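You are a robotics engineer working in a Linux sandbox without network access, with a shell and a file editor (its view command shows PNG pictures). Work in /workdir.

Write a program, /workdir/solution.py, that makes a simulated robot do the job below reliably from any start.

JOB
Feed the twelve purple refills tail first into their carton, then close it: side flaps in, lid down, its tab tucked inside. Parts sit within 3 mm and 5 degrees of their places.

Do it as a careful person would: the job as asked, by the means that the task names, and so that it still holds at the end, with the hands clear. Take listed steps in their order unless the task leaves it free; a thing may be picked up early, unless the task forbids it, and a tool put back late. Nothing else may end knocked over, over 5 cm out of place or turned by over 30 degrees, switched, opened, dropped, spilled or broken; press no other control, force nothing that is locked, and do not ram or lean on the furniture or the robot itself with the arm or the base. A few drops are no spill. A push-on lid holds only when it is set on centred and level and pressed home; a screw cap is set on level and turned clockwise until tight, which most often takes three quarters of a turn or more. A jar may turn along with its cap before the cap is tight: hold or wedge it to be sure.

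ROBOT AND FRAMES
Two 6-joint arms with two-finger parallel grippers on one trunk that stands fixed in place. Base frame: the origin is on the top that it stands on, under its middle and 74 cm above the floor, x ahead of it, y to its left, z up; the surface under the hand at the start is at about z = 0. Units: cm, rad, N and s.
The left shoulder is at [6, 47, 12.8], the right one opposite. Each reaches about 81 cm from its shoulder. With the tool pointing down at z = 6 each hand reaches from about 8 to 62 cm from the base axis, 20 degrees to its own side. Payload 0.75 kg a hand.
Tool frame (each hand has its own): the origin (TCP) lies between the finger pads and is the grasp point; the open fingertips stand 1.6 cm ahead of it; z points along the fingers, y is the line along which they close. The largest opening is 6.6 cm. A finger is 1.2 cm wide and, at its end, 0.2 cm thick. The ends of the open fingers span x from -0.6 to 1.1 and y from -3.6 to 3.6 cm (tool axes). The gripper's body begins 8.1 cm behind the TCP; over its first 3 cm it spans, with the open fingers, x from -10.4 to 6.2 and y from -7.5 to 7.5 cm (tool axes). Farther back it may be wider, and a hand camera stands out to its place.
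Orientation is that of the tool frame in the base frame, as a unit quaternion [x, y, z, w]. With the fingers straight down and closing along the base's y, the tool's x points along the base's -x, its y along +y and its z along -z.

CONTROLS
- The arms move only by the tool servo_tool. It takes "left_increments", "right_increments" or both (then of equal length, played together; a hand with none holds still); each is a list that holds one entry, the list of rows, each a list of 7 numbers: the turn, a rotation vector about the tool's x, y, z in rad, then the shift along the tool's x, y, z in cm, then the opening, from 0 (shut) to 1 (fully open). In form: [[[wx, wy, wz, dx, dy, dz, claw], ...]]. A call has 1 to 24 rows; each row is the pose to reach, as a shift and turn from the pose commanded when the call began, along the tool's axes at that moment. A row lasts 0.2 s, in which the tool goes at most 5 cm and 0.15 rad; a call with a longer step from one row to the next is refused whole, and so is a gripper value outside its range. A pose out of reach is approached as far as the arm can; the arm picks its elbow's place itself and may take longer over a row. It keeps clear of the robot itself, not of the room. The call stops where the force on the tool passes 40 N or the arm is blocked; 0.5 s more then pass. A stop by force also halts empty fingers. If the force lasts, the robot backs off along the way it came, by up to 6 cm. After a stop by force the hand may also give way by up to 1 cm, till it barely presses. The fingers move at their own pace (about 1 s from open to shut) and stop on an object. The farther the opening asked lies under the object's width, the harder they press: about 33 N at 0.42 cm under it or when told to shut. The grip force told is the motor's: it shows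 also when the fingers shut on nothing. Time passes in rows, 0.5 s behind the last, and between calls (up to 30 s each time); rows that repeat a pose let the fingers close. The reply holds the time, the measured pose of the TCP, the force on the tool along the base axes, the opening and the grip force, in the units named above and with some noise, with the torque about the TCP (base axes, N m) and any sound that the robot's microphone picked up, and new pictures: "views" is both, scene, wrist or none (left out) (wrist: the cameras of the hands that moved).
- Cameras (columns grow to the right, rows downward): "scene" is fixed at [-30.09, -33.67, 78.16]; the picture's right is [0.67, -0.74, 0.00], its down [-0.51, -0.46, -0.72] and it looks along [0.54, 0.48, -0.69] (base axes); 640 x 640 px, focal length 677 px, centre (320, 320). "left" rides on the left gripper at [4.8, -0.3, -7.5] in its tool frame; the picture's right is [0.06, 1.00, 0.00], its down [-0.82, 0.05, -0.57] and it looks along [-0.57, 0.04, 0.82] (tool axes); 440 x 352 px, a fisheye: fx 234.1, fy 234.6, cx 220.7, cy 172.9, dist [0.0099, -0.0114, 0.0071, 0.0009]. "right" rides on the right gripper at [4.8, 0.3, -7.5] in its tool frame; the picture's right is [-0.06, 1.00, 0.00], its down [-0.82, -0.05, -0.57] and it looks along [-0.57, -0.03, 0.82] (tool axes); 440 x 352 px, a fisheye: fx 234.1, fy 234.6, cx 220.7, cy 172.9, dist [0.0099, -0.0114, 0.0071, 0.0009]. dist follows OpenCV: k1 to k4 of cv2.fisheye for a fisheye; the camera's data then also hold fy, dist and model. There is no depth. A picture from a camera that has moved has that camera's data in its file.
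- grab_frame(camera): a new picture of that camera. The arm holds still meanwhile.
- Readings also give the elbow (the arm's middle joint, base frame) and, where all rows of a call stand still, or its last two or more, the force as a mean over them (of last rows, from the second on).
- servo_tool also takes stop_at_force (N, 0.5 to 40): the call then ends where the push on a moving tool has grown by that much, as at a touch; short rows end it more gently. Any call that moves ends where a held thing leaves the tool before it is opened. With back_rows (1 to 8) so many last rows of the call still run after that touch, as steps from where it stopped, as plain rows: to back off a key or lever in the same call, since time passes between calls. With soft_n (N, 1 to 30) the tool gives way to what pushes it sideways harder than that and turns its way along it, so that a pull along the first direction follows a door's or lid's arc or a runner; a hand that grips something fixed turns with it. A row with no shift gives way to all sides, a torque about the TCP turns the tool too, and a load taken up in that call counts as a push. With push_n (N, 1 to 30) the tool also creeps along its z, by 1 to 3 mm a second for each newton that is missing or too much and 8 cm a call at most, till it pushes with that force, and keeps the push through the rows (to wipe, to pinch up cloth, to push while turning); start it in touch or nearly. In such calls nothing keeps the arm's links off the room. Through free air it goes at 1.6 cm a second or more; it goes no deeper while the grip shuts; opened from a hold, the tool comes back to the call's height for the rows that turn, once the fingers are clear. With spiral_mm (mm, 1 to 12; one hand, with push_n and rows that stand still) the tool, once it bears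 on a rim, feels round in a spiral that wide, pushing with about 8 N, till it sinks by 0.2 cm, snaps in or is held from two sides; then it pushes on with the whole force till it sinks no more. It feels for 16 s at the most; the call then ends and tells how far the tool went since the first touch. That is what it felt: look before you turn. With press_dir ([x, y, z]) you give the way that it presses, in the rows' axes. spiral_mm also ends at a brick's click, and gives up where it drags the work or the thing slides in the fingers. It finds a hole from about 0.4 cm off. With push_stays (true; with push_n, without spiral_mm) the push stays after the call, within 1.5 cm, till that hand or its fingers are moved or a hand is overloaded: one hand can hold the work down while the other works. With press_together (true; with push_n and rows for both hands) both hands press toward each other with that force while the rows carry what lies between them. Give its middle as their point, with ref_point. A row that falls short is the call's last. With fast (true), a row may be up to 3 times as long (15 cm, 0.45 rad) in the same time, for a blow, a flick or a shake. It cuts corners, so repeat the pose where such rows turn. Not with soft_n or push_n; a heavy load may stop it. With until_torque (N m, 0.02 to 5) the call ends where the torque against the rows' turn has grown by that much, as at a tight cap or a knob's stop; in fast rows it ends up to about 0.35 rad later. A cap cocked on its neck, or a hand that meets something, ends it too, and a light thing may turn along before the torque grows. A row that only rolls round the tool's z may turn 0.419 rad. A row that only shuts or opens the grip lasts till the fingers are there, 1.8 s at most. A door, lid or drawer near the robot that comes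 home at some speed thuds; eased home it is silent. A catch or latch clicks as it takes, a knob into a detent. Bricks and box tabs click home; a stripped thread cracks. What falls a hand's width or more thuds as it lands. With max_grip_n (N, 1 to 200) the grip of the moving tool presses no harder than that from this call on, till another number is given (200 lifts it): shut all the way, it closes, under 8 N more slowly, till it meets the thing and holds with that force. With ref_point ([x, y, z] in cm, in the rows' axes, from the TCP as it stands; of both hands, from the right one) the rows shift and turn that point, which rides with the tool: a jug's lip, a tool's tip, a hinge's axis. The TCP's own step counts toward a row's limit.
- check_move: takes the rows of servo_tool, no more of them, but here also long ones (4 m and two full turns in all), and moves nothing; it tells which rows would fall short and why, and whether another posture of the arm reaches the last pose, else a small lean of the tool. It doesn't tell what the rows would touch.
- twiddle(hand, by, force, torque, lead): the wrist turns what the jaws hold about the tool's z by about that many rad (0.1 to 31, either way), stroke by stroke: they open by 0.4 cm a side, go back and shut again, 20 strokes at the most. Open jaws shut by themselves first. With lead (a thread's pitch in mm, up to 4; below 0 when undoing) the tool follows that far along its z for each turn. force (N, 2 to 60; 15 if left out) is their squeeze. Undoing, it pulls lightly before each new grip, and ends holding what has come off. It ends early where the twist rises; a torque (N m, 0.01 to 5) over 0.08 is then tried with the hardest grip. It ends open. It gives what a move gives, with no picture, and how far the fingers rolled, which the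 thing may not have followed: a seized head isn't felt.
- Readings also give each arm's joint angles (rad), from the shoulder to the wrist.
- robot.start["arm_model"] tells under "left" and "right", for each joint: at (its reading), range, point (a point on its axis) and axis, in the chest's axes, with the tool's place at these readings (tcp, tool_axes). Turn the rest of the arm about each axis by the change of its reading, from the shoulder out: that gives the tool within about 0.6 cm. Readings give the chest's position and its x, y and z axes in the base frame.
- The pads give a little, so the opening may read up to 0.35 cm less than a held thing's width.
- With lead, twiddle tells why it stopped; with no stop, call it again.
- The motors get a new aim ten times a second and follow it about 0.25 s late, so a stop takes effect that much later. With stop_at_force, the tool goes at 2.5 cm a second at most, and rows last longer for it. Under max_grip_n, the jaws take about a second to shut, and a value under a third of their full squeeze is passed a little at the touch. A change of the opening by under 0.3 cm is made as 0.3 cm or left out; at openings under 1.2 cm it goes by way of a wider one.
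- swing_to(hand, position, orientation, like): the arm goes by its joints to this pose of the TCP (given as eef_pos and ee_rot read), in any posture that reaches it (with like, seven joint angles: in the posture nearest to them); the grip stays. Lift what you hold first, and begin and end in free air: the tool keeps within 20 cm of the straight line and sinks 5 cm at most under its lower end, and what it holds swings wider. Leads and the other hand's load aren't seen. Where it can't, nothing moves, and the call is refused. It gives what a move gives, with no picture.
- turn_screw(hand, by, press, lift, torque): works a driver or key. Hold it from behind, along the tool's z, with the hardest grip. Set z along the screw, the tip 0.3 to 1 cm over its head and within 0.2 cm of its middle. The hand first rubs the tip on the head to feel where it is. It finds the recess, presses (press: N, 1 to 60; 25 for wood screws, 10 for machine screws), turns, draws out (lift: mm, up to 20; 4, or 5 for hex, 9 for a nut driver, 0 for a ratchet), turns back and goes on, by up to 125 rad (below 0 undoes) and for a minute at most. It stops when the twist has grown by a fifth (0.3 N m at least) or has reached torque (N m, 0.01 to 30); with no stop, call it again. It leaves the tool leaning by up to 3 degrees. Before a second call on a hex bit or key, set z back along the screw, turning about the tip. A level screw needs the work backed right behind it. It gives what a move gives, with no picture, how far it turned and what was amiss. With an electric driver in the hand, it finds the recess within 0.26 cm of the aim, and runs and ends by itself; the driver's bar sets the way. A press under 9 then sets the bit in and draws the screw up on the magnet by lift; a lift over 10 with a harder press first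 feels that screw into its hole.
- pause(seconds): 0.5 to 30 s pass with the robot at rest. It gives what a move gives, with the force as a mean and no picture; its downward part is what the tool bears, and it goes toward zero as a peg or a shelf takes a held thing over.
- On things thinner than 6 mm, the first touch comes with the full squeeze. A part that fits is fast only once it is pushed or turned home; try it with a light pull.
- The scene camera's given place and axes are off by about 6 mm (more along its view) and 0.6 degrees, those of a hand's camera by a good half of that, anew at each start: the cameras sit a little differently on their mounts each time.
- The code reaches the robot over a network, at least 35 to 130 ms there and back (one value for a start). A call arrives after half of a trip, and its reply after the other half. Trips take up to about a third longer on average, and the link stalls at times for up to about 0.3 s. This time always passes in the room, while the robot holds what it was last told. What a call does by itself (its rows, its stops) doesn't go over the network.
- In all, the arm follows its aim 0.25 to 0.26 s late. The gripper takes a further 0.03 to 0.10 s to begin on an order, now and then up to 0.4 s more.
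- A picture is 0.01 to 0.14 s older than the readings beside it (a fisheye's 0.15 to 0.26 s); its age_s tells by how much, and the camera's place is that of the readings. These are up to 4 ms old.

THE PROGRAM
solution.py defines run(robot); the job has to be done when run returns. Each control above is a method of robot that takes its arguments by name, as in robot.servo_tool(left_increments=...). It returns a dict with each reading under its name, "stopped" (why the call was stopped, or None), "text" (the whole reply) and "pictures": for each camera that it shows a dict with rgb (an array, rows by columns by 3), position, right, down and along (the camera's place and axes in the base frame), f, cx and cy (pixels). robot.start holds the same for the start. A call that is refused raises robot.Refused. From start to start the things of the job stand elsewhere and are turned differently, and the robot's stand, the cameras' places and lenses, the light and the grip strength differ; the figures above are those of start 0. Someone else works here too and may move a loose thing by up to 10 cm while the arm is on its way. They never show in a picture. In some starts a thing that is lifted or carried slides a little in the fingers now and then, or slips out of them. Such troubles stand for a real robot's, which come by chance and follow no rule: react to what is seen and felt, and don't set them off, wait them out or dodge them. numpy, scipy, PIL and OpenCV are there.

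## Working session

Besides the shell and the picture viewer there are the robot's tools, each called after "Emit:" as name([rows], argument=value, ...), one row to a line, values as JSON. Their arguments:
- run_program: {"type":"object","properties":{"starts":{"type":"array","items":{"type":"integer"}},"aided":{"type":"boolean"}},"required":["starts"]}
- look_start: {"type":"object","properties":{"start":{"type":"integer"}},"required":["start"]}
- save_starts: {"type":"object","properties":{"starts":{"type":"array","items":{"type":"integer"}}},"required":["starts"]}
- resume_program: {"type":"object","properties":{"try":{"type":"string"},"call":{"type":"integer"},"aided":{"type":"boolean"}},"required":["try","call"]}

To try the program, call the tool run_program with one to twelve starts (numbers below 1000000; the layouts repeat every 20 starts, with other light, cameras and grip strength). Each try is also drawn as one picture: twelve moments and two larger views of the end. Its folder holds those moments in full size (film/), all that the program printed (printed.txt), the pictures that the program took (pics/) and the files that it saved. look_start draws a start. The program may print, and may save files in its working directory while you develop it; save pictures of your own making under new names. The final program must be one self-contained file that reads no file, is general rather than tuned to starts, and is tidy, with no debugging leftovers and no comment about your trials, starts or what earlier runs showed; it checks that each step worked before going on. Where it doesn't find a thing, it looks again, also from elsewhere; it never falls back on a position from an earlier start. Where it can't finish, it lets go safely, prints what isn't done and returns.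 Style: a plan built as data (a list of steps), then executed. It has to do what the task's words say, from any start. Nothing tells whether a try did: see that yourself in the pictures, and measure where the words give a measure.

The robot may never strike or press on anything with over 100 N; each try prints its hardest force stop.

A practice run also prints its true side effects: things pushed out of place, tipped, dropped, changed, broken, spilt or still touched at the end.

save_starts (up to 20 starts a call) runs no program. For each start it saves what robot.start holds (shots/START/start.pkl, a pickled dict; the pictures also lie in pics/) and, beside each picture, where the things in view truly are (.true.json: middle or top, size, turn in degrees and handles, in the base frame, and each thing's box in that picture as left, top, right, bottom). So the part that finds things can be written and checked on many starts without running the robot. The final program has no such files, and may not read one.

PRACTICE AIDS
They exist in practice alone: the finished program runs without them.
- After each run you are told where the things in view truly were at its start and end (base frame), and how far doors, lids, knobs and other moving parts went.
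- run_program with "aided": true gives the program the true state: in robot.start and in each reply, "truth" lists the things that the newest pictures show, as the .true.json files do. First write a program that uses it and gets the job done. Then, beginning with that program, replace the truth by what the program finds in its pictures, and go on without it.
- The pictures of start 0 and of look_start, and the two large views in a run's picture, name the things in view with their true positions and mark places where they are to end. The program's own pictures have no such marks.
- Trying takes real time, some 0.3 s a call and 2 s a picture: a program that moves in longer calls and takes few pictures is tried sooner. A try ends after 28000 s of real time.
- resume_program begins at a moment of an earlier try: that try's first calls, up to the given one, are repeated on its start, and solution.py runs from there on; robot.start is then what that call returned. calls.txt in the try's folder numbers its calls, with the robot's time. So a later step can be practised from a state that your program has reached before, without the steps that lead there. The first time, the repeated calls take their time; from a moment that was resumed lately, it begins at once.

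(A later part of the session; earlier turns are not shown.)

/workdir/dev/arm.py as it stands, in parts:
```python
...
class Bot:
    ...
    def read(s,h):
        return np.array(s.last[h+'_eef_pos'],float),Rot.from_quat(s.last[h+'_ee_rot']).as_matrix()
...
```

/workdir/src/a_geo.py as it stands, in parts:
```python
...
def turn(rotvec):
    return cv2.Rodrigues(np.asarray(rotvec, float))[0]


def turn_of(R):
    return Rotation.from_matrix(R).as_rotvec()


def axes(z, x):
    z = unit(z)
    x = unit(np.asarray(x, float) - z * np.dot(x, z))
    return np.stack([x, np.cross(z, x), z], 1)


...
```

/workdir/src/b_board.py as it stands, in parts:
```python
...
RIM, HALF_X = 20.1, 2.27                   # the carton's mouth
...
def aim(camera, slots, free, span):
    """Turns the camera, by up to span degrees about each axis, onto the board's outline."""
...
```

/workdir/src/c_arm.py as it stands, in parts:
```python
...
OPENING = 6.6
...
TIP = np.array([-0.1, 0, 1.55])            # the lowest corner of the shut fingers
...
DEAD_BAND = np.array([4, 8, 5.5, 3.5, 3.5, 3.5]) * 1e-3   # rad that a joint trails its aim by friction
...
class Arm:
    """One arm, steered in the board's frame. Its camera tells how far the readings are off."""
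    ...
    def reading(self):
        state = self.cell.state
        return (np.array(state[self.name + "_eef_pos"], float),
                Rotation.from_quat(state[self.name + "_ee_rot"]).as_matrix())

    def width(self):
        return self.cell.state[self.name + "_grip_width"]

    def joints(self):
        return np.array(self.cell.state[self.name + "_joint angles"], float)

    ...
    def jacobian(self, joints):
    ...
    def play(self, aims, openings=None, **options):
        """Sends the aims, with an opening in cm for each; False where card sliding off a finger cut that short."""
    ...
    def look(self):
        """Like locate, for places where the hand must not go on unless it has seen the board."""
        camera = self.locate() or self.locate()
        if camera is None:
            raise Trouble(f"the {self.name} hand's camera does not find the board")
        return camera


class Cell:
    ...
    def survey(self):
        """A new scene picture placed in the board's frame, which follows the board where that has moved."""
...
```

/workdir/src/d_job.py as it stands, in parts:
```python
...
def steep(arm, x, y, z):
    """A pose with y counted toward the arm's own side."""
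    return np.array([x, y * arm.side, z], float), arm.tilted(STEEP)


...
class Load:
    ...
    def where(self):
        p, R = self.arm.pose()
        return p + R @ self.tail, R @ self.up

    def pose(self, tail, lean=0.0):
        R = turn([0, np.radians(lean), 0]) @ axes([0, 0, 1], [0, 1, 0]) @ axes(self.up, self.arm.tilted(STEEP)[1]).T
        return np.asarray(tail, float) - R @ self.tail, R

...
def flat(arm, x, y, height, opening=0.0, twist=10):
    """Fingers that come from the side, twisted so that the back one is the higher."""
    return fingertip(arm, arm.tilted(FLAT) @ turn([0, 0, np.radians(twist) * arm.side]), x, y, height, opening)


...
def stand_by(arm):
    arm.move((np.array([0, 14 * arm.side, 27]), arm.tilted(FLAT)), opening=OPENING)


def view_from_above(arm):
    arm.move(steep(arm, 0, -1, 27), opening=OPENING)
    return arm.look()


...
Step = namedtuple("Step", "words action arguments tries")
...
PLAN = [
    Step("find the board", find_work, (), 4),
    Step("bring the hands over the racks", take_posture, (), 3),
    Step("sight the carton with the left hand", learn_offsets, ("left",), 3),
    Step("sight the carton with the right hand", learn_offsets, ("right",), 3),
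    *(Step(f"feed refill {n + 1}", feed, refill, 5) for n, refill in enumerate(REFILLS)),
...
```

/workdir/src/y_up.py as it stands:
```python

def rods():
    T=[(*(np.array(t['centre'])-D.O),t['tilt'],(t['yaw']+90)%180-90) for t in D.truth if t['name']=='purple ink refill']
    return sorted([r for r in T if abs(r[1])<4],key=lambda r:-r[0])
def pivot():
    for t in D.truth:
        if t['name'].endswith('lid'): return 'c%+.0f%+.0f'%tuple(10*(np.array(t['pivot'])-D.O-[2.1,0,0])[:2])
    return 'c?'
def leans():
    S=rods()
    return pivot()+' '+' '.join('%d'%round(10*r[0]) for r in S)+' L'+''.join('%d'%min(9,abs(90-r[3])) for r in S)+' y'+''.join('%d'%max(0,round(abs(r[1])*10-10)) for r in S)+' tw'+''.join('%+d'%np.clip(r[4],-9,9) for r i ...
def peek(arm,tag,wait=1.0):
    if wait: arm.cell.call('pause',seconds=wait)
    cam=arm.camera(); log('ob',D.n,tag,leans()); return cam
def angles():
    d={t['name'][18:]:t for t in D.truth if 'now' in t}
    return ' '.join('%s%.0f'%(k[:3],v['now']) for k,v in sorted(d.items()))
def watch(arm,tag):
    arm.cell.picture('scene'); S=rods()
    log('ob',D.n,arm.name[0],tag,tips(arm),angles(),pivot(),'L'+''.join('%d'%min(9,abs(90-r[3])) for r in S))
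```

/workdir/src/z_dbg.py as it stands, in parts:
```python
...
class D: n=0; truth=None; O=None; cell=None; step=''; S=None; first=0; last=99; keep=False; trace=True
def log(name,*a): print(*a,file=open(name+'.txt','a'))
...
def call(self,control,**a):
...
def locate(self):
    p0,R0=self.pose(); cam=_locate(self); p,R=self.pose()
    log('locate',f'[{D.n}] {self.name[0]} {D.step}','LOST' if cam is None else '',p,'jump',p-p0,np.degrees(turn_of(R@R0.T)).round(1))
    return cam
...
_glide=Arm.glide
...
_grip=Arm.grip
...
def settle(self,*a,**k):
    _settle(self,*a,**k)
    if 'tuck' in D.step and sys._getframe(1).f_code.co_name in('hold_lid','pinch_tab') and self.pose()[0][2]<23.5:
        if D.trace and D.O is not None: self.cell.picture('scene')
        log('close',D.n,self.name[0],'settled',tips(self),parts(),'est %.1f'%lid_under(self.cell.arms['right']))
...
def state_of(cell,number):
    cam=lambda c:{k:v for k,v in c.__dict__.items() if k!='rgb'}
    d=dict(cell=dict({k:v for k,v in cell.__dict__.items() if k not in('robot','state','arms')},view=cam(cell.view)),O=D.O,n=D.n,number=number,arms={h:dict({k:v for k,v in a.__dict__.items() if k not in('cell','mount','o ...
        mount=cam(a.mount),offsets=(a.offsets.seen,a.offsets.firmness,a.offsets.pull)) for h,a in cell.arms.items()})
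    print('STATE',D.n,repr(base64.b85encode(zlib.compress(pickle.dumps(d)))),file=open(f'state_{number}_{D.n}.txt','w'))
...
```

Emit:
resume_program(try="128_start1021", call=437, aided=true)

```text
start 1021: the program ran to its end; ended at 682 s after 78 calls; force stops 0; side effects: none; picture: runs/130_start1021/film.png
truly, at the start (base frame, cm): purple ink refill middle [14.8, 14.0, 10.3], turned 180.0 degrees; purple ink refill middle [22.8, 14.0, 10.3], turned 180.0 degrees; purple ink refill middle [14.8, 18.5, 10.3], turned 180.0 degrees; purple ink refill middle [22.8, 18.5, 10.3], turned 180.0 degrees; purple ink refill middle [14.8, 23.0, 10.3], turned 180.0 degrees; purple ink refill middle [22.8, 23.0, 10.3], turned 180.0 degrees; purple ink refill middle [14.8, -13.0, 10.3], turned 180.0 degrees; purple ink refill middle [22.8, -13.0, 10.3], turned 180.0 degrees; purple ink refill middle [14.8, -17.5, 10.3], turned 180.0 degrees; purple ink refill middle [22.8, -17.5, 10.3], turned 180.0 degrees; purple ink refill middle [14.8, -22.0, 10.3], turned 180.0 degrees; purple ink refill middle [22.8, -22.0, 10.3], turned 180.0 degrees; purple ink carton tuck tab middle [23.4, 0.5, 24.1], turned to 12.0 degrees (shut 100.0, open 0.0); purple ink carton lid middle [22.0, 0.5, 21.7], turned to 122.0 degrees (shut 0.0, open 150.0); purple ink carton left flap middle [19.0, 3.6, 21.1], turned to 112.0 degrees (shut 0.0, open 140.0); purple ink carton right flap middle [19.0, -2.7, 21.0], turned to 118.0 degrees (shut 0.0, open 140.0)
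truly, at the end (base frame, cm): purple ink refill middle [18.0, -0.7, 10.5], turned 175.0 degrees; purple ink refill middle [17.2, -0.7, 10.5], turned 175.0 degrees; purple ink refill middle [19.3, -0.7, 10.5], turned 174.0 degrees; purple ink refill middle [18.6, -0.7, 10.5], turned 175.0 degrees; purple ink refill middle [20.4, -0.7, 10.5], turned 41.0 degrees; purple ink refill middle [19.9, -0.7, 10.5], turned 172.0 degrees; purple ink refill middle [17.7, 1.8, 10.5], turned 174.0 degrees; purple ink refill middle [16.9, 1.8, 10.5], turned 173.0 degrees; purple ink refill middle [18.3, 1.8, 10.5], turned 175.0 degrees; purple ink carton tuck tab middle [17.6, 0.6, 23.7], turned to 12.6 degrees (shut 100.0, open 0.0); purple ink carton lid middle [19.6, 0.6, 21.7], turned to 47.9 degrees (shut 0.0, open 150.0); purple ink carton right flap middle [18.9, -1.1, 20.4], turned to 12.7 degrees (shut 0.0, open 140.0); purple ink carton left flap middle [18.9, 2.2, 20.4], turned to 12.7 degrees (shut 0.0, open 140.0); purple ink refill carton middle [18.7, 0.6, 10.7], turned -90.0 degrees; refill packing board middle [18.8, 0.5, 3.5], turned -90.0 degrees; refill carton leaflet middle [42.3, -3.3, 13.3], turned -80.0 degrees
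truly, parts that move: purple ink carton tuck tab turns from 100 (shut) to 0 (open) degrees: 12 at the start, 12 to 12.6 on the way, 12.6 at the end; purple ink carton lid turns from 0 (shut) to 150 (open) degrees: 122 at the start, 0.8 to 126 on the way, 47.9 at the end; purple ink carton left flap turns from 0 (shut) to 140 (open) degrees: 112 at the start, 1.5 to 112.7 on the way, 12.7 at the end; purple ink carton right flap turns from 0 (shut) to 140 (open) degrees: 118 at the start, 0.5 to 118.1 on the way, 12.7 at the end
Done: twelve refills are in the carton, and it is closed.
lef 12.7 lid 47.9 rig 12.7 tuc 12.6 [2.  0.1]
```

```bash
cd /workdir; cat runs/130_start1021/ob.txt
```

```text
440 rest c-1+1 18 16 11 8 5 1 -2 -5 -8 -11 -16 -19 L000000000000 y322123222322 tw-4+1-5+1-1+2+0-3-1-5-5-6
442 rest c-1+1 18 16 11 8 5 1 -2 -5 -8 -11 -16 -19 L000000000000 y322123222322 tw-4+1-5+1-1+2+0-3-1-5-5-6
444 rest c-1+1 18 16 11 8 5 1 -2 -5 -8 -11 -16 -19 L000000000000 y322123222322 tw-4+1-5+1-1+2+0-3-1-5-5-6
450 r fold_flap F[-2.9   1.49] B[3.57 2.55] w6.57 0N lef113 lid125 rig118 tuc12 c-1+1 L000000000000
453 r fold_flap T[-0.84 -5.05  0.74] lef113 lid125 rig118 tuc12 c-1+1 L000000000000
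459 r fold_flap T[-0.8  -2.34  1.17] lef113 lid125 rig71 tuc12 c-1+1 L000000000000
461 r fold_flap T[-0.97 -1.45  0.66] lef113 lid125 rig26 tuc12 c-1+1 L000000000000
472 l fold_flap F[-0.87  0.66] B[5.48 2.31] w6.60 0N lef113 lid125 rig9 tuc12 c-1+1 L000000000000
478 l fold_flap F[-0.68  1.02] B[5.67 2.66] w6.60 0N lef68 lid125 rig6 tuc12 c-1+0 L000000000000
480 l fold_flap F[-0.53  0.64] B[5.83 2.29] w6.60 0N lef20 lid125 rig5 tuc12 c-1+1 L00000000000
486 l g lower_lid F[-0.44  0.75] B[3.34 2.05] w4.03 0N lef24 lid101 rig2 tuc12 c-1+1 L00000000000
488 l g lower_lid F[-0.73  0.59] B[2.15 1.78] w3.16 0N lef15 lid78 rig2 tuc12 c-1+1 L00000000000
490 l g lower_lid F[-0.86  0.55] B[1.06 1.36] w2.11 0N lef13 lid48 rig0 tuc12 c-2+1 L00000000000
492 r lower_lid T[-1.11 -2.5   1.35] lef12 lid47 rig12 tuc12 c-2+1 L000000000000
494 r lower_lid T[-0.8  -4.99  1.62] lef12 lid47 rig12 tuc12 c-2+1 L000000000000
501 r g meet_lid T[ 0.32 -1.25  2.31] lef11 lid43 rig11 tuc12 c-2+1 L11111111111
503 l lower_lid F[-1.04  0.85] B[1.51 1.9 ] w2.79 0N lef11 lid43 rig11 tuc12 c-2+1 L11111111111
505 l lower_lid F[-1.13  1.39] B[1.42 2.44] w2.79 0N lef10 lid42 rig10 tuc12 c-3+1 L11111111111
507 r g lower_lid T[-0.53 -1.26  1.46] lef5 lid22 rig5 tuc12 c-1+1 L00000000
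509 r g press_lid T[-1.06 -1.19  0.3 ] lef2 lid1 rig2 tuc12 c-1+0 L0000000
511 r g press_lid T[-1.07 -1.26  2.91] lef9 lid37 rig9 tuc12 c-1+1 L0000000000
```

```bash
cd /workdir; cat > src/y_watch.py <<'EOF'

_m=Arm.move
def move(self,*a,**k):
    _m(self,*a,**k)
    if self.pose()[0][2]<23.5 and sys._getframe(1).f_code.co_name!='settle' and WATCH in D.step: watch(self,sys._getframe(1).f_code.co_name)
Arm.move=move
def glide(self,*a,**k):
    ok=_glide(self,*a,**k)
    if WATCH in D.step: watch(self,'g '+sys._getframe(1).f_code.co_name)
    return ok
Arm.glide=glide
def grip(self,*a,**k):
    ok=_grip(self,*a,**k)
    if WATCH in D.step: watch(self,'grip')
    return ok
Arm.grip=grip
Arm.settle=_settle
def carry_out(cell,step,_c=carry_out):
    if 'tuck' in step.words: state_of(cell,PLAN.index(step)+D.first)
    return _c(cell,step)
D.trace=False
EOF
cat > src/e90.py <<'EOF'
WATCH='tuck'
PLAN[17:]=PLAN[16:20]
EOF
./mk.sh a_geo.py b_board.py c_arm.py d_job.py z_dbg.py y_up.py y_watch.py s_state.py e90.py
```

```text
(no output)
```

Emit:
resume_program(try="128_start1021", call=437, aided=true)

```text
start 1021: the program ran to its end; ended at 834 s after 240 calls; force stops 0; side effects: none; picture: runs/131_start1021/film.png
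truly, at the start (base frame, cm): purple ink refill middle [14.8, 14.0, 10.3], turned 180.0 degrees; purple ink refill middle [22.8, 14.0, 10.3], turned 180.0 degrees; purple ink refill middle [14.8, 18.5, 10.3], turned 180.0 degrees; purple ink refill middle [22.8, 18.5, 10.3], turned 180.0 degrees; purple ink refill middle [14.8, 23.0, 10.3], turned 180.0 degrees; purple ink refill middle [22.8, 23.0, 10.3], turned 180.0 degrees; purple ink refill middle [14.8, -13.0, 10.3], turned 180.0 degrees; purple ink refill middle [22.8, -13.0, 10.3], turned 180.0 degrees; purple ink refill middle [14.8, -17.5, 10.3], turned 180.0 degrees; purple ink refill middle [22.8, -17.5, 10.3], turned 180.0 degrees; purple ink refill middle [14.8, -22.0, 10.3], turned 180.0 degrees; purple ink refill middle [22.8, -22.0, 10.3], turned 180.0 degrees; purple ink carton tuck tab middle [23.4, 0.5, 24.1], turned to 12.0 degrees (shut 100.0, open 0.0); purple ink carton lid middle [22.0, 0.5, 21.7], turned to 122.0 degrees (shut 0.0, open 150.0); purple ink carton left flap middle [19.0, 3.6, 21.1], turned to 112.0 degrees (shut 0.0, open 140.0); purple ink carton right flap middle [19.0, -2.7, 21.0], turned to 118.0 degrees (shut 0.0, open 140.0)
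truly, at the end (base frame, cm): purple ink carton lid middle [19.0, 0.6, 20.3], turned to 0.0 degrees (shut 0.0, open 150.0); purple ink carton right flap middle [19.0, -1.1, 20.2], turned to 1.4 degrees (shut 0.0, open 140.0); purple ink carton tuck tab middle [16.7, 0.6, 19.7], turned to 83.1 degrees (shut 100.0, open 0.0); purple ink refill carton middle [18.9, 0.6, 10.7], turned -90.0 degrees; refill packing board middle [18.8, 0.5, 3.5], turned -90.0 degrees; refill carton leaflet middle [42.3, -3.3, 13.3], turned -80.0 degrees
truly, parts that move: purple ink carton tuck tab turns from 100 (shut) to 0 (open) degrees: 12 at the start, 12 to 100 on the way, 83.1 at the end; purple ink carton lid turns from 0 (shut) to 150 (open) degrees: 122 at the start, 0 to 125.4 on the way, 0 at the end; purple ink carton left flap turns from 0 (shut) to 140 (open) degrees: 112 at the start, 1.4 to 112.7 on the way, 1.4 at the end; purple ink carton right flap turns from 0 (shut) to 140 (open) degrees: 118 at the start, 1.4 to 118.1 on the way, 1.4 at the end
tuck in the tab: the lid does not stay down, so its tab is not home
tuck in the tab: the lid does not stay down, so its tab is not home
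tuck in the tab: the lid does not stay down, so its tab is not home
tuck in the tab: the lid does not stay down, so its tab is not home
Done: twelve refills are in the carton, and it is closed.
lid 0 tuc 83.1 [2.1 0.1]
```

```bash
cd /workdir; cat runs/131_start1021/ob.txt; ls runs/131_start1021
```

```text
491 r g meet_lid T[ 0.42 -1.24  2.31] lef10 lid42 rig10 tuc13 c-0+1 L456
493 r g hold_lid T[-0.5  -1.25  1.48] lef5 lid22 rig5 tuc13 c-0+1 L56
504 l pinch_tab F[-3.49  0.65] B[ 2.9  -1.03] w6.60 0N lid15 tuc13 c-0+1 L
510 l g pinch_tab F[-3.21  0.43] B[ 2.53 -1.11] w5.95 6N lid14 tuc12 c+1+1 L
512 l g pinch_tab F[-3.13  0.23] B[ 2.61 -1.11] w5.89 5N lid13 tuc19 c+2+0 L
516 r move T[-0.91 -1.14  1.52] lid22 tuc100 c-4+3 L44
517 r pinch_tab T[-0.91 -1.14  1.52] lid21 tuc100 c-4+3 L44
519 l grip F[-2.29  0.64] B[ 2.03 -0.34] w4.43 6N lid21 tuc100 c-4+3 L44
521 l g pinch_tab F[-2.04  0.39] B[ 2.31 -0.46] w4.43 5N lid17 tuc100 c-1-1 L2
523 r g sink_tab T[-0.61 -1.1   0.74] lid10 tuc100 c-1+0 L
525 l g sink_tab F[-2.61  1.57] B[2.61 0.39] w5.36 0N lid8 tuc98 c-3+0 L
528 r g press_lid T[-0.83 -0.95  0.53] lef2 lid8 tuc98 c-4+0 L
530 r g press_lid T[-1.09 -0.84  0.58] lef2 lid8 tuc98 c-6+1 L
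532 r g press_lid T[-0.99 -0.81  0.55] lef2 lid7 tuc98 c-5+1 L
534 r g press_lid T[-1.25 -1.29  2.37] lef3 lid8 tuc98 c-0+1 L
540 r grip F[-3.57  6.67] B[3.03 6.65] w6.60 0N lef3 lid8 tuc98 c-0+1 L
543 l grip F[-3.24  5.43] B[3.33 5.45] w6.57 0N lef3 lid8 tuc98 c-0+1 L
557 r g meet_lid T[ 0.16 -1.26  2.33] lef3 lid8 rig3 tuc98 c-0+1 L
559 r g hold_lid T[-0.74 -1.24  1.57] lef3 lid8 rig3 tuc98 c-0+1 L
562 r g press_lid T[-1.06 -1.18  0.58] lef3 lid8 tuc98 c-5+0 L
564 r g press_lid T[-1.04 -1.07  0.59] lef2 lid8 tuc97 c-6+1 L
566 r g press_lid T[-1.09 -1.01  0.59] lef2 lid8 tuc96 c-6+1 L
568 r g press_lid T[-1.21 -1.44  2.87] lef3 lid8 tuc97 c-0+1 L
574 r grip F[-3.64  6.7 ] B[2.96 6.68] w6.60 0N lef3 lid8 tuc97 c-0+1 L
577 l grip F[-3.25  5.48] B[3.32 5.51] w6.57 0N lef3 lid8 tuc97 c-0+1 L
589 r g meet_lid T[ 0.11 -1.07  2.46] lef3 lid8 rig3 tuc97 c-0+1 L
591 r g hold_lid T[-0.78 -1.07  1.72] lef3 lid8 rig3 tuc97 c-0+1 L
597 r g press_lid T[-0.76 -1.11  0.58] lef3 lid8 tuc97 c-5+0 L
599 r g press_lid T[-0.87 -0.98  0.6 ] lef2 lid8 tuc96 c-6+1 L
601 r g press_lid T[-0.88 -0.94  0.6 ] lef2 lid8 tuc95 c-6+1 L
603 r g press_lid T[-1.01 -1.35  2.93] lef3 lid8 tuc96 c-0+1 L
609 r grip F[-3.47  6.74] B[3.13 6.73] w6.60 0N lef3 lid8 tuc96 c-0+1 L
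612 l grip F[-3.26  5.37] B[3.31 5.43] w6.57 0N lef3 lid8 tuc96 c-0+1 L
626 r g meet_lid T[ 0.28 -1.25  2.21] lef3 lid8 rig3 tuc96 c-0+1 L
628 r g hold_lid T[-0.57 -1.25  1.46] lef3 lid8 rig3 tuc96 c-0+1 L
633 r g press_lid T[-0.85 -1.17  0.61] lef3 lid8 tuc95 c-1+1 L
635 r g press_lid T[-1.06 -1.09  0.56] lef2 lid8 tuc94 c-6+1 L
637 r g press_lid T[-1.03 -0.95  0.61] lef2 lid7 tuc93 c-5+2 L
639 r g press_lid T[-1.09 -1.32  2.93] lef3 lid8 tuc94 c-0+1 L
645 r grip F[-3.54  6.62] B[3.06 6.63] w6.60 0N lef3 lid8 tuc94 c-0+1 L
648 l grip F[-3.35  5.28] B[3.22 5.31] w6.57 0N lef3 lid8 tuc94 c-0+1 L
661 r g meet_lid T[ 0.23 -1.18  2.59] lef3 lid8 rig3 tuc94 c-0+1 L
663 r g hold_lid T[-0.72 -1.18  1.69] lef3 lid8 rig3 tuc94 c-0+1 L
667 r g press_lid T[-1.07 -1.02  0.62] lef2 lid8 tuc93 c-6+1 L
669 r g press_lid T[-1.11 -0.91  0.59] lef2 lid7 tuc91 c-6+2 L
671 r g press_lid T[-1.13 -0.87  0.59] lef2 lid7 tuc89 c-6+2 L
673 r g press_lid T[-1.29 -1.29  2.8 ] lid0 tuc83 c-0+1 L
0480_l_top.pkl
0538_l_top.pkl
0546_l_top.pkl
0572_l_top.pkl
0580_l_top.pkl
0607_l_top.pkl
0615_l_top.pkl
0643_l_top.pkl
0651_l_top.pkl
0677_l_top.pkl
calls.txt
close.txt
extra.txt
film
film.png
locate.txt
log.txt
ob.txt
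pics
printed.txt
solution.py
state_20_480.txt
```

```bash
cd /workdir; cat > src/y_fine.py <<'EOF'

YAW,LIFT=0,1
def tip_of(self,finger=0):
    p,R=self.pose(); return p+R@TIP+R[:,1]*np.sign(R[0,1])*finger*self.width()/2
def stepped(self,change,slack):
    step=self.jacobian(self.joints())@(change+slack-self.slack)
    return self.aim[0]+step[:3],turn(step[3:])@self.aim[1],slack
def relax(self):
    self.play([self.stepped(np.zeros(6),np.zeros(6))])
def nudge(self,dx=0,dz=0,opening=None,pace=.2,**options):
    J=self.jacobian(self.joints())[:,:2]
    motion=self.cell.axes.T@(J[:3]+np.cross(J[3:].T,self.reading()[1]@TIP).T)
    change=np.r_[dx/motion[0,0],dz/motion[2,1],0,0,0,0]
    count=int(max(abs(dx),abs(dz))/pace)+1; slack=DEAD_BAND*np.sign(change)
    if opening is not None: self.opening=opening
    self.meant=self.pose()
    return self.play([self.stepped(change*min(1,(i+1)/count),slack) for i in range(count+2)]+[self.stepped(change,np.zeros(6))],**options)
def trim(self,x=None,h=None,finger=0,within=.06,tries=3):
    for _ in range(tries):
        tip=self.tip(finger); gap=[0 if x is None else x-tip[0],0 if h is None else RIM+h-tip[2]]
        gap=np.where(np.abs(gap)>within,gap,0)
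        if not gap.any(): break
        self.nudge(*gap)
        log('nudge',D.n,self.name[0],gap,(self.tip(finger)-tip))
Arm.tip,Arm.stepped,Arm.relax,Arm.nudge,Arm.trim=tip_of,stepped,relax,nudge,trim
EOF
cat > src/e91.py <<'EOF'
WATCH='nothing'
def fold_flap(cell, attempt, hand, x, opening, twist, low):
    arm = cell.arms[hand]
    stand_by(arm)
    cell.survey()
    arm.look()
    arm.move(flat(arm, -3, 6, 2, OPENING, twist))
    arm.locate()
    outside, under, bent, down = (flat(arm, x, y, height, opening, twist)
                                  for y, height in ((5.2, 0.7), (3.6, 0.7), (2.3, 1.3), (1.4, 0.8)))
    arm.move(outside, opening=opening)
    arm.locate()
    arm.settle(outside)
    arm.move(under, bent, speed=0.5); watch(arm,'bent')
    arm.move(down, speed=0.5); arm.relax()
    arm.locate(); watch(arm,'down')
    arm.trim(x,.7,-1); arm.trim(None,low,-1,tries=2); watch(arm,'trim')
    cell.call('pause',seconds=8); watch(arm,'later')
def lower_lid(cell, attempt):
    left, right = cell.arms.values()
    for x, opening, twist in ((-0.6, 4.0, 20), (-0.7, 3.0, 24), (-0.9, 2.1, 24)):
        left.glide(flat(left, x, 1.4, 0.5, opening, twist), opening); left.relax(); watch(left,'draw')
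    watch(right,'pin')
    right.nudge(dz=.5); watch(right,'unpin')
    right.move(flat(right, -0.9, 2.8, 0.9), speed=0.5)
    right.move(flat(right, -0.9, 5, 1.5), speed=1); watch(right,'out')
    right.move(flat(right, 0.5, 4.5, 4.0),flat(right, 0.2, 1.2, 4.0),speed=1); right.relax(); right.locate()
    right.trim(-.3,3.6); watch(right,'over')
    right.trim(None,2.7,tries=1); watch(right,'on')
    left.move(flat(left, -0.9, 3, 0.8, 2.8, 24), opening=2.8, speed=0.5); watch(left,'off')
    left.move(flat(left, -1.2, 5.5, 1.2, 2.8, 24), speed=1); watch(left,'off')
    for h in (2.0,1.3): right.trim(None,h,tries=1); watch(right,'on')
    left.move(steep(left, 0, 7, 27))
    camera = view_from_above(left); watch(right,'view')
PLAN[17:]=[Step("fold in the right flap", fold_flap, ("right", -0.9, 0.0, 10, .1), 1),
    Step("fold in the left flap", fold_flap, ("left", -0.6, OPENING, 16, .45), 1),
    Step("bring the lid down", lower_lid, (), 1),Step('tuck',lambda c,a:None,(),1)]
EOF
./mk.sh a_geo.py b_board.py c_arm.py d_job.py z_dbg.py y_up.py y_watch.py y_fine.py s_state.py e91.py
```

```text
(no output)
```

Emit:
resume_program(try="128_start1021", call=437, aided=true)

```text
start 1021: the program ran to its end; ended at 674 s after 88 calls; force stops 0; side effects: none; picture: runs/132_start1021/film.png
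truly, at the start (base frame, cm): purple ink refill middle [14.8, 14.0, 10.3], turned 180.0 degrees; purple ink refill middle [22.8, 14.0, 10.3], turned 180.0 degrees; purple ink refill middle [14.8, 18.5, 10.3], turned 180.0 degrees; purple ink refill middle [22.8, 18.5, 10.3], turned 180.0 degrees; purple ink refill middle [14.8, 23.0, 10.3], turned 180.0 degrees; purple ink refill middle [22.8, 23.0, 10.3], turned 180.0 degrees; purple ink refill middle [14.8, -13.0, 10.3], turned 180.0 degrees; purple ink refill middle [22.8, -13.0, 10.3], turned 180.0 degrees; purple ink refill middle [14.8, -17.5, 10.3], turned 180.0 degrees; purple ink refill middle [22.8, -17.5, 10.3], turned 180.0 degrees; purple ink refill middle [14.8, -22.0, 10.3], turned 180.0 degrees; purple ink refill middle [22.8, -22.0, 10.3], turned 180.0 degrees; purple ink carton tuck tab middle [23.4, 0.5, 24.1], turned to 12.0 degrees (shut 100.0, open 0.0); purple ink carton lid middle [22.0, 0.5, 21.7], turned to 122.0 degrees (shut 0.0, open 150.0); purple ink carton left flap middle [19.0, 3.6, 21.1], turned to 112.0 degrees (shut 0.0, open 140.0); purple ink carton right flap middle [19.0, -2.7, 21.0], turned to 118.0 degrees (shut 0.0, open 140.0)
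truly, at the end (base frame, cm): purple ink refill middle [17.5, -0.8, 10.5], turned 0.0 degrees; purple ink refill middle [18.6, -0.8, 10.5], turned -1.0 degrees; purple ink refill middle [18.1, -0.8, 10.5], turned -1.0 degrees; purple ink refill middle [19.6, -0.8, 10.5], turned -1.0 degrees; purple ink refill middle [19.2, -0.7, 10.5], turned -6.0 degrees; purple ink refill middle [18.4, 1.7, 10.5], turned 0.0 degrees; purple ink refill middle [17.8, 1.7, 10.5], turned -1.0 degrees; purple ink refill middle [18.9, 1.5, 10.5], turned 2.0 degrees; purple ink carton tuck tab middle [17.9, 0.5, 23.9], turned to 12.4 degrees (shut 100.0, open 0.0); purple ink carton left flap middle [18.9, 2.2, 20.4], turned to 14.9 degrees (shut 0.0, open 140.0); purple ink carton lid middle [19.8, 0.5, 21.8], turned to 52.2 degrees (shut 0.0, open 150.0); purple ink carton right flap middle [18.9, -1.2, 20.4], turned to 14.9 degrees (shut 0.0, open 140.0); purple ink refill carton middle [18.8, 0.5, 10.7], turned -90.0 degrees; refill packing board middle [18.8, 0.5, 3.5], turned -90.0 degrees; refill carton leaflet middle [42.3, -3.3, 13.3], turned -80.0 degrees
truly, parts that move: purple ink carton tuck tab turns from 100 (shut) to 0 (open) degrees: 12 at the start, 11.9 to 12.4 on the way, 12.4 at the end; purple ink carton lid turns from 0 (shut) to 150 (open) degrees: 122 at the start, 16.4 to 125.4 on the way, 52.2 at the end; purple ink carton left flap turns from 0 (shut) to 140 (open) degrees: 112 at the start, -0 to 112.7 on the way, 14.9 at the end; purple ink carton right flap turns from 0 (shut) to 140 (open) degrees: 118 at the start, -0 to 118.1 on the way, 14.9 at the end
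bring the lid down: the left hand's camera does not find the board
Not done: bring the lid down; tuck
lef 4.4 lid 18.3 rig 4.4 tuc 12.4 [2. 0.]
```

```bash
cd /workdir; cd runs/132_start1021; cat ob.txt nudge.txt close.txt; ls state*
```

```text
447 r bent T[-1.   -2.45  1.07] lef113 lid125 rig72 tuc12 c-1+1 L000000000000
451 r down T[-0.88 -1.31  0.89] lef113 lid125 rig30 tuc12 c-1+1 L000000000000
456 r trim T[-0.8  -1.14  0.11] lef113 lid125 rig-0 tuc12 c-1+0 L000000000000
458 r later T[-0.8  -1.13  0.13] lef113 lid125 rig0 tuc12 c-1+0 L000000000000
469 l bent F[-0.56  0.99] B[5.79 2.65] w6.60 0N lef68 lid124 rig1 tuc12 c-1+0 L000000000000
473 l down F[-0.47  0.8 ] B[5.87 2.51] w6.60 0N lef33 lid124 rig0 tuc12 c-1-3 L00000000000
479 l trim F[-0.66  0.41] B[5.69 2.08] w6.60 0N lef8 lid124 rig1 tuc12 c-1+0 L00000000000
481 l later F[-0.56  0.4 ] B[5.79 2.07] w6.60 0N lef9 lid124 rig1 tuc12 c-1+0 L00000000000
484 l draw F[-0.58  0.81] B[3.2 2.1] w4.03 0N lef26 lid99 rig1 tuc12 c-1+0 L00000000000
487 l draw F[-0.73  0.53] B[2.02 1.67] w3.01 0N lef15 lid75 rig1 tuc12 c-1+0 L00000000000
490 l draw F[-0.77  0.54] B[1.18 1.35] w2.14 0N lef14 lid51 rig1 tuc12 c-2+1 L00000000000
491 r pin T[-0.85 -1.13  0.16] lef14 lid51 rig1 tuc12 c-2+1 L00000000000
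493 r unpin T[-0.95 -1.22  0.65] lef14 lid57 rig18 tuc12 c-4+1 L66655544422
496 r out T[-0.96 -5.01  1.51] lef15 lid56 rig17 tuc12 c-4+0 L66665554422
503 r over T[-0.49 -1.03  3.49] lef12 lid46 rig12 tuc12 c-1+0 L55444331
505 r on T[-0.45 -0.91  2.64] lef8 lid35 rig8 tuc12 c-0-1 L5443321
507 l off F[-1.24  0.67] B[1.33 1.74] w2.82 0N lef9 lid38 rig9 tuc12 c-1+0 L5443321
509 l off F[-1.19  1.42] B[1.39 2.49] w2.82 0N lef9 lid38 rig9 tuc12 c-1+0 L5443331
511 r on T[-0.34 -0.67  2.06] lef7 lid30 rig7 tuc12 c-1+0 L5544331
513 r on T[-0.35 -0.59  1.25] lef4 lid18 rig4 tuc12 c-1+0 L431
452 r [ 0.   -0.19] [-0.13  0.09 -0.14]
453 r [0.11 0.  ] [ 0.22 -0.05  0.02]
454 r [-0.11 -0.08] [ 0.01  0.01 -0.01]
455 r [ 0.   -0.67] [-0.02  0.11 -0.66]
474 l [-0.13 -0.1 ] [-0.12 -0.09 -0.01]
475 l [ 0.   -0.09] [ 0.06  0.02 -0.1 ]
476 l [-0.07  0.  ] [-0.22 -0.16  0.25]
477 l [ 0.   -0.49] [ 0.02  0.03 -0.77]
478 l [0.   0.28] [ 0.09 -0.07  0.24]
500 r [-0.67 -0.16] [-0.61  0.21 -0.25]
501 r [0.   0.09] [0.06 0.08 0.2 ]
502 r [-0.12 -0.11] [-0.3  -0.04 -0.21]
504 r [ 0.   -0.79] [ 0.04  0.13 -0.86]
510 r [ 0.   -0.82] [ 0.01  0.15 -0.76]
512 r [ 0.   -0.76] [-0.01  0.08 -0.81]
cat: close.txt: No such file or directory
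ls: cannot access 'state*': No such file or directory
```

```bash
cd /workdir; cat > src/y_fine.py <<'EOF'

def tip_of(self,finger=0):
    p,R=self.pose(); return p+R@TIP+R[:,1]*np.sign(R[0,1])*finger*self.width()/2
def stepped(self,change,slack):
    step=self.jacobian(self.joints())@(change+slack-self.slack)
    return self.aim[0]+step[:3],turn(step[3:])@self.aim[1],slack
def relax(self):
    self.play([self.stepped(np.zeros(6),np.clip(self.slack,-.2*DEAD_BAND,.2*DEAD_BAND))])
def nudge(self,dx=0,dz=0,opening=None,pace=.2,**options):
    J=self.jacobian(self.joints())[:,:2]
    motion=self.cell.axes.T@(J[:3]+np.cross(J[3:].T,self.reading()[1]@TIP).T)
    change=np.r_[dx/motion[0,0],dz/motion[2,1],0,0,0,0]
    count=int(max(abs(dx),abs(dz))/pace)+1; slack=np.where(change,.8*DEAD_BAND*np.sign(change),self.slack)
    if opening is not None: self.opening=opening
    before=self.tip()
    ok=self.play([self.stepped(change*min(1,(i+1)/count),slack) for i in range(count+1)],**options)
    self.meant=self.pose()
    log('nudge',D.n,self.name[0],'%.2f %.2f'%(dx,dz),self.tip()-before,1e3*np.linalg.lstsq(self.jacobian(self.joints()),np.r_[self.aim[0]-self.reading()[0],turn_of(self.aim[1]@self.reading()[1].T)],rcond=1e-4)[0][:3])
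    return ok
def trim(self,x=None,h=None,finger=0,within=.08,tries=3):
    for _ in range(tries):
        tip=self.tip(finger); gap=[0 if x is None else x-tip[0],0 if h is None else RIM+h-tip[2]]
        gap=np.where(np.abs(gap)>within,gap,0)
        if not gap.any(): break
        self.nudge(*gap)
Arm.tip,Arm.stepped,Arm.relax,Arm.nudge,Arm.trim=tip_of,stepped,relax,nudge,trim
EOF
cat > src/e91.py <<'EOF'
WATCH='nothing'
def fold_flap(cell, attempt, hand, x, opening, twist, low):
    arm = cell.arms[hand]
    stand_by(arm)
    cell.survey()
    arm.look()
    arm.move(flat(arm, -3, 6, 2, OPENING, twist))
    arm.locate()
    outside, under, bent, down = (flat(arm, x, y, height, opening, twist)
                                  for y, height in ((5.2, 0.7), (3.6, 0.7), (2.3, 1.3), (1.5, 0.9)))
    arm.move(outside, opening=opening)
    arm.locate()
    arm.settle(outside)
    arm.move(under, bent, speed=0.5)
    arm.move(down, speed=0.5); arm.relax()
    arm.locate(); watch(arm,'down')
    arm.trim(None,low,-1,tries=1); arm.relax(); watch(arm,'trim')
def lower_lid(cell, attempt):
    left, right = cell.arms.values()
    for x, opening, twist in ((-0.6, 4.0, 22), (-0.7, 3.1, 28), (-0.9, 2.3, 34)):
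        left.glide(flat(left, x, 1.4, 0.45, opening, twist), opening); watch(left,'draw')
    left.relax(); left.trim(None,-.05,-1,tries=1); left.relax(); watch(left,'pin')
    right.trim(None,.7,tries=1); watch(right,'unpin')
    right.move(flat(right, -0.9, 2.8, 0.9),flat(right, -0.9, 5, 1.5), speed=0.5)
    right.move(flat(right, 0.5, 4.5, 4.0),flat(right, 0.2, 1.4, 4.0),speed=1); right.relax(); right.locate()
    right.trim(-.4,3.6,within=.15); watch(right,'over')
    right.trim(None,2.3,tries=1); right.relax(); watch(right,'on')
    left.trim(None,.6,-1,tries=1); watch(left,'unpin')
    left.move(flat(left, -0.9, 3, 0.8, 2.8, 34), opening=2.8, speed=0.5)
    left.move(flat(left, -1.2, 5.5, 1.2, 2.8, 34), speed=1); watch(left,'off')
    right.trim(None,1.3,tries=1); right.relax(); watch(right,'on')
    left.move(steep(left, 0, 7, 27))
PLAN[17:]=[Step("fold in the right flap", fold_flap, ("right", -0.9, 0.0, 10, 0), 1),
    Step("fold in the left flap", fold_flap, ("left", -0.6, OPENING, 16, .45), 1),
    Step("bring the lid down", lower_lid, (), 1),Step('tuck',lambda c,a:None,(),1)]
EOF
./mk.sh a_geo.py b_board.py c_arm.py d_job.py z_dbg.py y_up.py y_watch.py y_fine.py s_state.py e91.py
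```

```text
(no output)
```

Emit:
resume_program(try="128_start1021", call=437, aided=true)

```text
start 1021: the program ran to its end; ended at 632 s after 67 calls; force stops 0; side effects: dozen lid is still touched; picture: runs/133_start1021/film.png
truly, at the start (base frame, cm): purple ink refill middle [14.8, 14.0, 10.3], turned 180.0 degrees; purple ink refill middle [22.8, 14.0, 10.3], turned 180.0 degrees; purple ink refill middle [14.8, 18.5, 10.3], turned 180.0 degrees; purple ink refill middle [22.8, 18.5, 10.3], turned 180.0 degrees; purple ink refill middle [14.8, 23.0, 10.3], turned 180.0 degrees; purple ink refill middle [22.8, 23.0, 10.3], turned 180.0 degrees; purple ink refill middle [14.8, -13.0, 10.3], turned 180.0 degrees; purple ink refill middle [22.8, -13.0, 10.3], turned 180.0 degrees; purple ink refill middle [14.8, -17.5, 10.3], turned 180.0 degrees; purple ink refill middle [22.8, -17.5, 10.3], turned 180.0 degrees; purple ink refill middle [14.8, -22.0, 10.3], turned 180.0 degrees; purple ink refill middle [22.8, -22.0, 10.3], turned 180.0 degrees; purple ink carton tuck tab middle [23.4, 0.5, 24.1], turned to 12.0 degrees (shut 100.0, open 0.0); purple ink carton lid middle [22.0, 0.5, 21.7], turned to 122.0 degrees (shut 0.0, open 150.0); purple ink carton left flap middle [19.0, 3.6, 21.1], turned to 112.0 degrees (shut 0.0, open 140.0); purple ink carton right flap middle [19.0, -2.7, 21.0], turned to 118.0 degrees (shut 0.0, open 140.0)
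truly, at the end (base frame, cm): purple ink refill middle [17.6, -0.8, 10.5], turned -1.0 degrees; purple ink refill middle [17.1, -0.8, 10.5], turned 0.0 degrees; purple ink refill middle [18.2, -0.8, 10.5], turned -1.0 degrees; purple ink refill middle [17.9, 1.6, 10.5], turned -1.0 degrees; purple ink carton right flap middle [19.0, -1.2, 20.3], turned to 4.5 degrees (shut 0.0, open 140.0); purple ink carton lid middle [19.1, 0.4, 20.9], turned to 18.8 degrees (shut 0.0, open 150.0); purple ink carton tuck tab middle [16.4, 0.5, 21.7], turned to 12.7 degrees (shut 100.0, open 0.0); purple ink carton left flap middle [19.0, 2.1, 20.3], turned to 4.5 degrees (shut 0.0, open 140.0); purple ink refill carton middle [18.8, 0.4, 10.7], turned -90.0 degrees; refill packing board middle [18.8, 0.5, 3.5], turned -90.0 degrees; refill carton leaflet middle [42.3, -3.3, 13.3], turned -80.0 degrees
truly, parts that move: purple ink carton tuck tab turns from 100 (shut) to 0 (open) degrees: 12 at the start, 12 to 12.7 on the way, 12.7 at the end; purple ink carton lid turns from 0 (shut) to 150 (open) degrees: 122 at the start, 18.4 to 125.4 on the way, 18.8 at the end; purple ink carton left flap turns from 0 (shut) to 140 (open) degrees: 112 at the start, 0 to 112.7 on the way, 4.5 at the end; purple ink carton right flap turns from 0 (shut) to 140 (open) degrees: 118 at the start, -0 to 118.1 on the way, 4.5 at the end
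Done: twelve refills are in the carton, and it is closed.
lef 4.4 lid 18.4 rig 4.4 tuc 12.7 [ 2.1 -0.1]
```

```bash
cd /workdir; cd runs/133_start1021; cat ob.txt nudge.txt; ls state*
```

```text
452 r down T[-0.94 -1.49  0.84] lef113 lid125 rig31 tuc12 c-1+1 L000000000000
455 r trim T[-0.88 -1.35  0.17] lef113 lid125 rig3 tuc12 c-1+1 L000000000000
469 l down F[-0.63  0.91] B[5.72 2.59] w6.60 0N lef38 lid125 rig3 tuc12 c-1-4 L00000000000
472 l trim F[-0.59  0.59] B[5.76 2.24] w6.60 0N lef17 lid125 rig6 tuc12 c-1+1 L00000000000
474 l draw F[-0.48  0.5 ] B[3.26 1.9 ] w4.03 0N lef12 lid99 rig7 tuc13 c-1+1 L00000000000
476 l draw F[-0.73  0.42] B[2.03 1.78] w3.13 0N lef6 lid73 rig7 tuc13 c-1+1 L000000000000
478 l draw F[-0.85  0.51] B[1.02 1.69] w2.26 0N lef6 lid50 rig7 tuc13 c-2+1 L000000000000
482 l pin F[-0.79  0.35] B[1.09 1.52] w2.26 0N lef-0 lid49 rig7 tuc13 c-1+1 L00000000000
484 r unpin T[-0.89 -1.23  0.38] lef-0 lid50 rig10 tuc13 c-1+1 L00000000000
492 r over T[-0.55 -1.23  3.51] lef-0 lid47 rig12 tuc13 c-2+0 L0000000
495 r on T[-0.74 -0.89  2.32] lef-0 lid30 rig7 tuc13 c-1+1 L0000
497 l unpin F[-0.96  0.36] B[0.89 1.51] w2.23 0N lef-0 lid32 rig7 tuc13 c-2+1 L11111
500 l off F[-1.26  1.4 ] B[1.09 2.9 ] w2.85 0N lef7 lid31 rig7 tuc13 c-0-1 L5444331
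503 r on T[-0.46 -0.66  1.35] lef4 lid18 rig4 tuc13 c-0-1 L4331
453 r 0.00 -0.84 [ 0.08  0.12 -0.72] [  2.44  -4.25 -12.14]
470 l 0.00 -0.46 [ 0.05 -0.12 -0.27] [  0.07  -4.31 -10.77]
480 l 0.00 -0.60 [ 0.09 -0.01 -0.19] [ 2.03  3.13 -7.74]
483 r 0.00 0.38 [-0.01  0.04  0.06] [  0.99 -25.1   -6.1 ]
489 r -0.59 0.00 [-0.38  0.16  0.09] [  3.79 -10.88 -12.17]
490 r -0.21 0.00 [-0.25  0.1   0.08] [  3.04 -10.54 -13.52]
491 r 0.00 -0.16 [-0.11 -0.07 -0.25] [  3.08  -3.83 -12.24]
493 r 0.00 -1.21 [-0.05  0.36 -1.04] [ -1.48  -3.37 -12.2 ]
496 l 0.00 0.25 [-0.15  0.06  0.01] [  1.06 -14.97  -4.7 ]
501 r 0.00 -1.10 [ 0.21  0.2  -1.  ] [ -2.47  -4.8  -10.08]
state_20_504.txt
```

```bash
cd /workdir; python3 - <<'EOF'
s=open('src/e91.py').read()
a=s.index('def lower_lid'); b=s.index('PLAN[17:]')
s=s[:a]+'''def lower_lid(cell, attempt):
    left, right = cell.arms.values()
    for x, opening, twist in ((-0.6, 4.0, 20), (-0.7, 3.0, 24), (-1.0, 1.9, 24)):
        left.glide(flat(left, x, 1.4, 0.5, opening, twist), opening); watch(left,'draw')
    left.relax(); left.grip(2.5); watch(left,'ease')
    right.nudge(dz=.9,pace=.5); watch(right,'unpin')
    right.move(flat(right, -0.9, 2.8, 0.9),flat(right, -0.9, 5, 1.5), speed=0.5)
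    right.move(flat(right, 0.2, 4.5, 4.0),flat(right, -0.2, 1.6, 4.0),speed=1); right.relax(); right.locate()
    right.trim(-.4,None,within=.15); right.relax(); watch(right,'over')
    right.trim(None,2.7,tries=1); right.relax(); watch(right,'on')
    left.move(flat(left, -1.2, 3, 0.8, 2.5, 24), speed=0.5)
    left.move(flat(left, -1.2, 5.5, 1.2, 2.5, 24), speed=1); watch(left,'off')
    right.trim(None,1.3,tries=1); right.relax(); watch(right,'on')
    left.move(steep(left, 0, 7, 27))
'''+s[b:]
open('src/e91.py','w').write(s)
EOF
./mk.sh a_geo.py b_board.py c_arm.py d_job.py z_dbg.py y_up.py y_watch.py y_fine.py s_state.py e91.py
```

```text
(no output)
```

Emit:
resume_program(try="128_start1021", call=437, aided=true)

```text
start 1021: the program ran to its end; ended at 629 s after 64 calls; force stops 0; side effects: dozen lid is still touched; picture: runs/134_start1021/film.png
truly, at the start (base frame, cm): purple ink refill middle [14.8, 14.0, 10.3], turned 180.0 degrees; purple ink refill middle [22.8, 14.0, 10.3], turned 180.0 degrees; purple ink refill middle [14.8, 18.5, 10.3], turned 180.0 degrees; purple ink refill middle [22.8, 18.5, 10.3], turned 180.0 degrees; purple ink refill middle [14.8, 23.0, 10.3], turned 180.0 degrees; purple ink refill middle [22.8, 23.0, 10.3], turned 180.0 degrees; purple ink refill middle [14.8, -13.0, 10.3], turned 180.0 degrees; purple ink refill middle [22.8, -13.0, 10.3], turned 180.0 degrees; purple ink refill middle [14.8, -17.5, 10.3], turned 180.0 degrees; purple ink refill middle [22.8, -17.5, 10.3], turned 180.0 degrees; purple ink refill middle [14.8, -22.0, 10.3], turned 180.0 degrees; purple ink refill middle [22.8, -22.0, 10.3], turned 180.0 degrees; purple ink carton tuck tab middle [23.4, 0.5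, 24.1], turned to 12.0 degrees (shut 100.0, open 0.0); purple ink carton lid middle [22.0, 0.5, 21.7], turned to 122.0 degrees (shut 0.0, open 150.0); purple ink carton left flap middle [19.0, 3.6, 21.1], turned to 112.0 degrees (shut 0.0, open 140.0); purple ink carton right flap middle [19.0, -2.7, 21.0], turned to 118.0 degrees (shut 0.0, open 140.0)
truly, at the end (base frame, cm): purple ink refill middle [17.6, -0.7, 10.5], turned -1.0 degrees; purple ink refill middle [17.1, -0.7, 10.5], turned 1.0 degrees; purple ink refill middle [18.6, -0.7, 10.5], turned -2.0 degrees; purple ink refill middle [18.1, -0.7, 10.5], turned -2.0 degrees; purple ink refill middle [18.4, 1.8, 10.5], turned -1.0 degrees; purple ink refill middle [17.9, 1.7, 10.5], turned -2.0 degrees; purple ink carton right flap middle [18.9, -1.1, 20.3], turned to 5.7 degrees (shut 0.0, open 140.0); purple ink carton lid middle [19.2, 0.5, 21.1], turned to 25.1 degrees (shut 0.0, open 150.0); purple ink carton tuck tab middle [16.6, 0.6, 22.2], turned to 13.1 degrees (shut 100.0, open 0.0); purple ink carton left flap middle [19.0, 2.2, 20.3], turned to 5.7 degrees (shut 0.0, open 140.0); purple ink refill carton middle [18.8, 0.5, 10.7], turned -91.0 degrees; refill packing board middle [18.8, 0.5, 3.5], turned -90.0 degrees; refill carton leaflet middle [42.3, -3.3, 13.3], turned -80.0 degrees
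truly, parts that move: purple ink carton tuck tab turns from 100 (shut) to 0 (open) degrees: 12 at the start, 12 to 13.1 on the way, 13.1 at the end; purple ink carton lid turns from 0 (shut) to 150 (open) degrees: 122 at the start, 23.4 to 125.4 on the way, 25.1 at the end; purple ink carton left flap turns from 0 (shut) to 140 (open) degrees: 112 at the start, 5.4 to 112.7 on the way, 5.7 at the end; purple ink carton right flap turns from 0 (shut) to 140 (open) degrees: 118 at the start, -0 to 118.1 on the way, 5.7 at the end
Done: twelve refills are in the carton, and it is closed.
lef 5.7 lid 24.9 rig 5.7 tuc 13.1 [2.1 0. ]
```

```bash
cd /workdir; cd runs/134_start1021; cat ob.txt nudge.txt; ls state*
```

```text
452 r down T[-0.98 -1.59  0.82] lef113 lid125 rig34 tuc12 c-1+1 L000000000000
455 r trim T[-1.05 -1.36  0.21] lef113 lid125 rig5 tuc12 c-1+1 L000000000000
470 l down F[-0.58  0.88] B[5.76 2.59] w6.60 0N lef40 lid125 rig5 tuc12 c-1-4 L00000000000
473 l trim F[-0.54  0.52] B[5.82 2.17] w6.60 0N lef15 lid125 rig9 tuc12 c-1+1 L00000000000
475 l draw F[-0.54  0.73] B[3.25 1.99] w4.03 0N lef22 lid100 rig9 tuc13 c-1+1 L00000000000
477 l draw F[-0.67  0.57] B[2.07 1.72] w3.01 0N lef14 lid76 rig9 tuc13 c-1+1 L00000000000
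479 l draw F[-0.76  0.7 ] B[0.94 1.41] w1.86 0N lef13 lid49 rig8 tuc13 c-3+2 L6655544321
482 l ease F[-1.28  0.44] B[1.04 1.4 ] w2.54 0N lef10 lid51 rig8 tuc13 c-3+0 L6555544321
484 r unpin T[-0.97 -1.44  0.8 ] lef11 lid55 rig16 tuc13 c-4+1 L66665554422
491 r over T[-0.3  -1.53  3.6 ] lef11 lid54 rig16 tuc13 c-5+0 L66655543
494 r on T[-0.36 -1.41  2.81] lef10 lid39 rig10 tuc13 c-0+0 L55443321
497 l off F[-1.2   1.34] B[1.12 2.31] w2.54 0N lef10 lid40 rig10 tuc13 c-0+0 L55444321
500 r on T[-0.05 -1.04  1.47] lef6 lid25 rig6 tuc13 c-0+0 L444331
453 r 0.00 -0.82 [-0.1   0.15 -0.7 ] [  1.45  -3.57 -16.31]
471 l 0.00 -0.43 [ 0.08 -0.07 -0.3 ] [  0.01  -3.91 -14.44]
483 r 0.00 0.90 [ 0.08 -0.14  0.47] [ -0.28 -23.09 -11.66]
489 r -0.34 0.00 [-0.2   0.06 -0.01] [  4.73 -11.13 -13.43]
492 r 0.00 -0.90 [-0.06  0.14 -0.75] [  2.39  -3.03 -13.49]
498 r 0.00 -1.57 [ 0.3   0.33 -1.44] [  2.41  -2.36 -11.4 ]
state_20_501.txt
```

```bash
cd /workdir; python3 - <<'EOF'
s=open('src/e91.py').read()
a=s.index('def lower_lid'); b=s.index('PLAN[17:]')
s=s[:a]+'''def lower_lid(cell, attempt):
    left, right = cell.arms.values()
    for x, opening, twist in ((-0.6, 4.0, 20), (-0.7, 3.0, 24), (-1.0, 2.0, 24)):
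        left.glide(flat(left, x, 1.4, 0.5, opening, twist), opening); left.relax(); watch(left,'draw')
    left.trim(None,-.2,-1,tries=1); left.relax(); watch(left,'pin')
    right.nudge(dz=1.2,pace=.7); watch(right,'unpin')
    right.move(flat(right, -0.9, 2.8, 0.9),flat(right, -0.9, 5, 1.5), speed=0.5)
    right.move(flat(right, 0.2, 4.5, 4.0),flat(right, -0.4, 1.6, 4.0),speed=1); right.relax(); right.locate()
    right.trim(-.6,None,within=.15); right.relax(); watch(right,'over')
    right.trim(None,2.5,tries=1); right.relax(); watch(right,'on')
    left.nudge(dz=1.0,pace=.7); watch(left,'unpin')
    left.move(flat(left, -1.2, 3, 0.8, 2.0, 24), speed=0.5)
    left.move(flat(left, -1.2, 5.5, 1.2, 2.0, 24), speed=1); watch(left,'off')
    right.trim(None,1.3,tries=1); right.relax(); watch(right,'on')
    left.move(steep(left, 0, 7, 27))
'''+s[b:].replace('10, 0), 1','10, -.25), 1')
open('src/e91.py','w').write(s)
s=open('src/y_fine.py').read()
s=s.replace("before=self.tip()","before=self.tip(); r0=self.reading()")
s=s.replace("rcond=1e-4)[0][:3])","rcond=1e-4)[0].round(4),1e3*np.linalg.lstsq(self.jacobian(self.joints()),np.r_[self.reading()[0]-r0[0],turn_of(self.reading()[1]@r0[1].T)],rcond=1e-4)[0].round(4))")
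open('src/y_fine.py','w').write(s)
EOF
./mk.sh a_geo.py b_board.py c_arm.py d_job.py z_dbg.py y_up.py y_watch.py y_fine.py s_state.py e91.py
```

```text
(no output)
```

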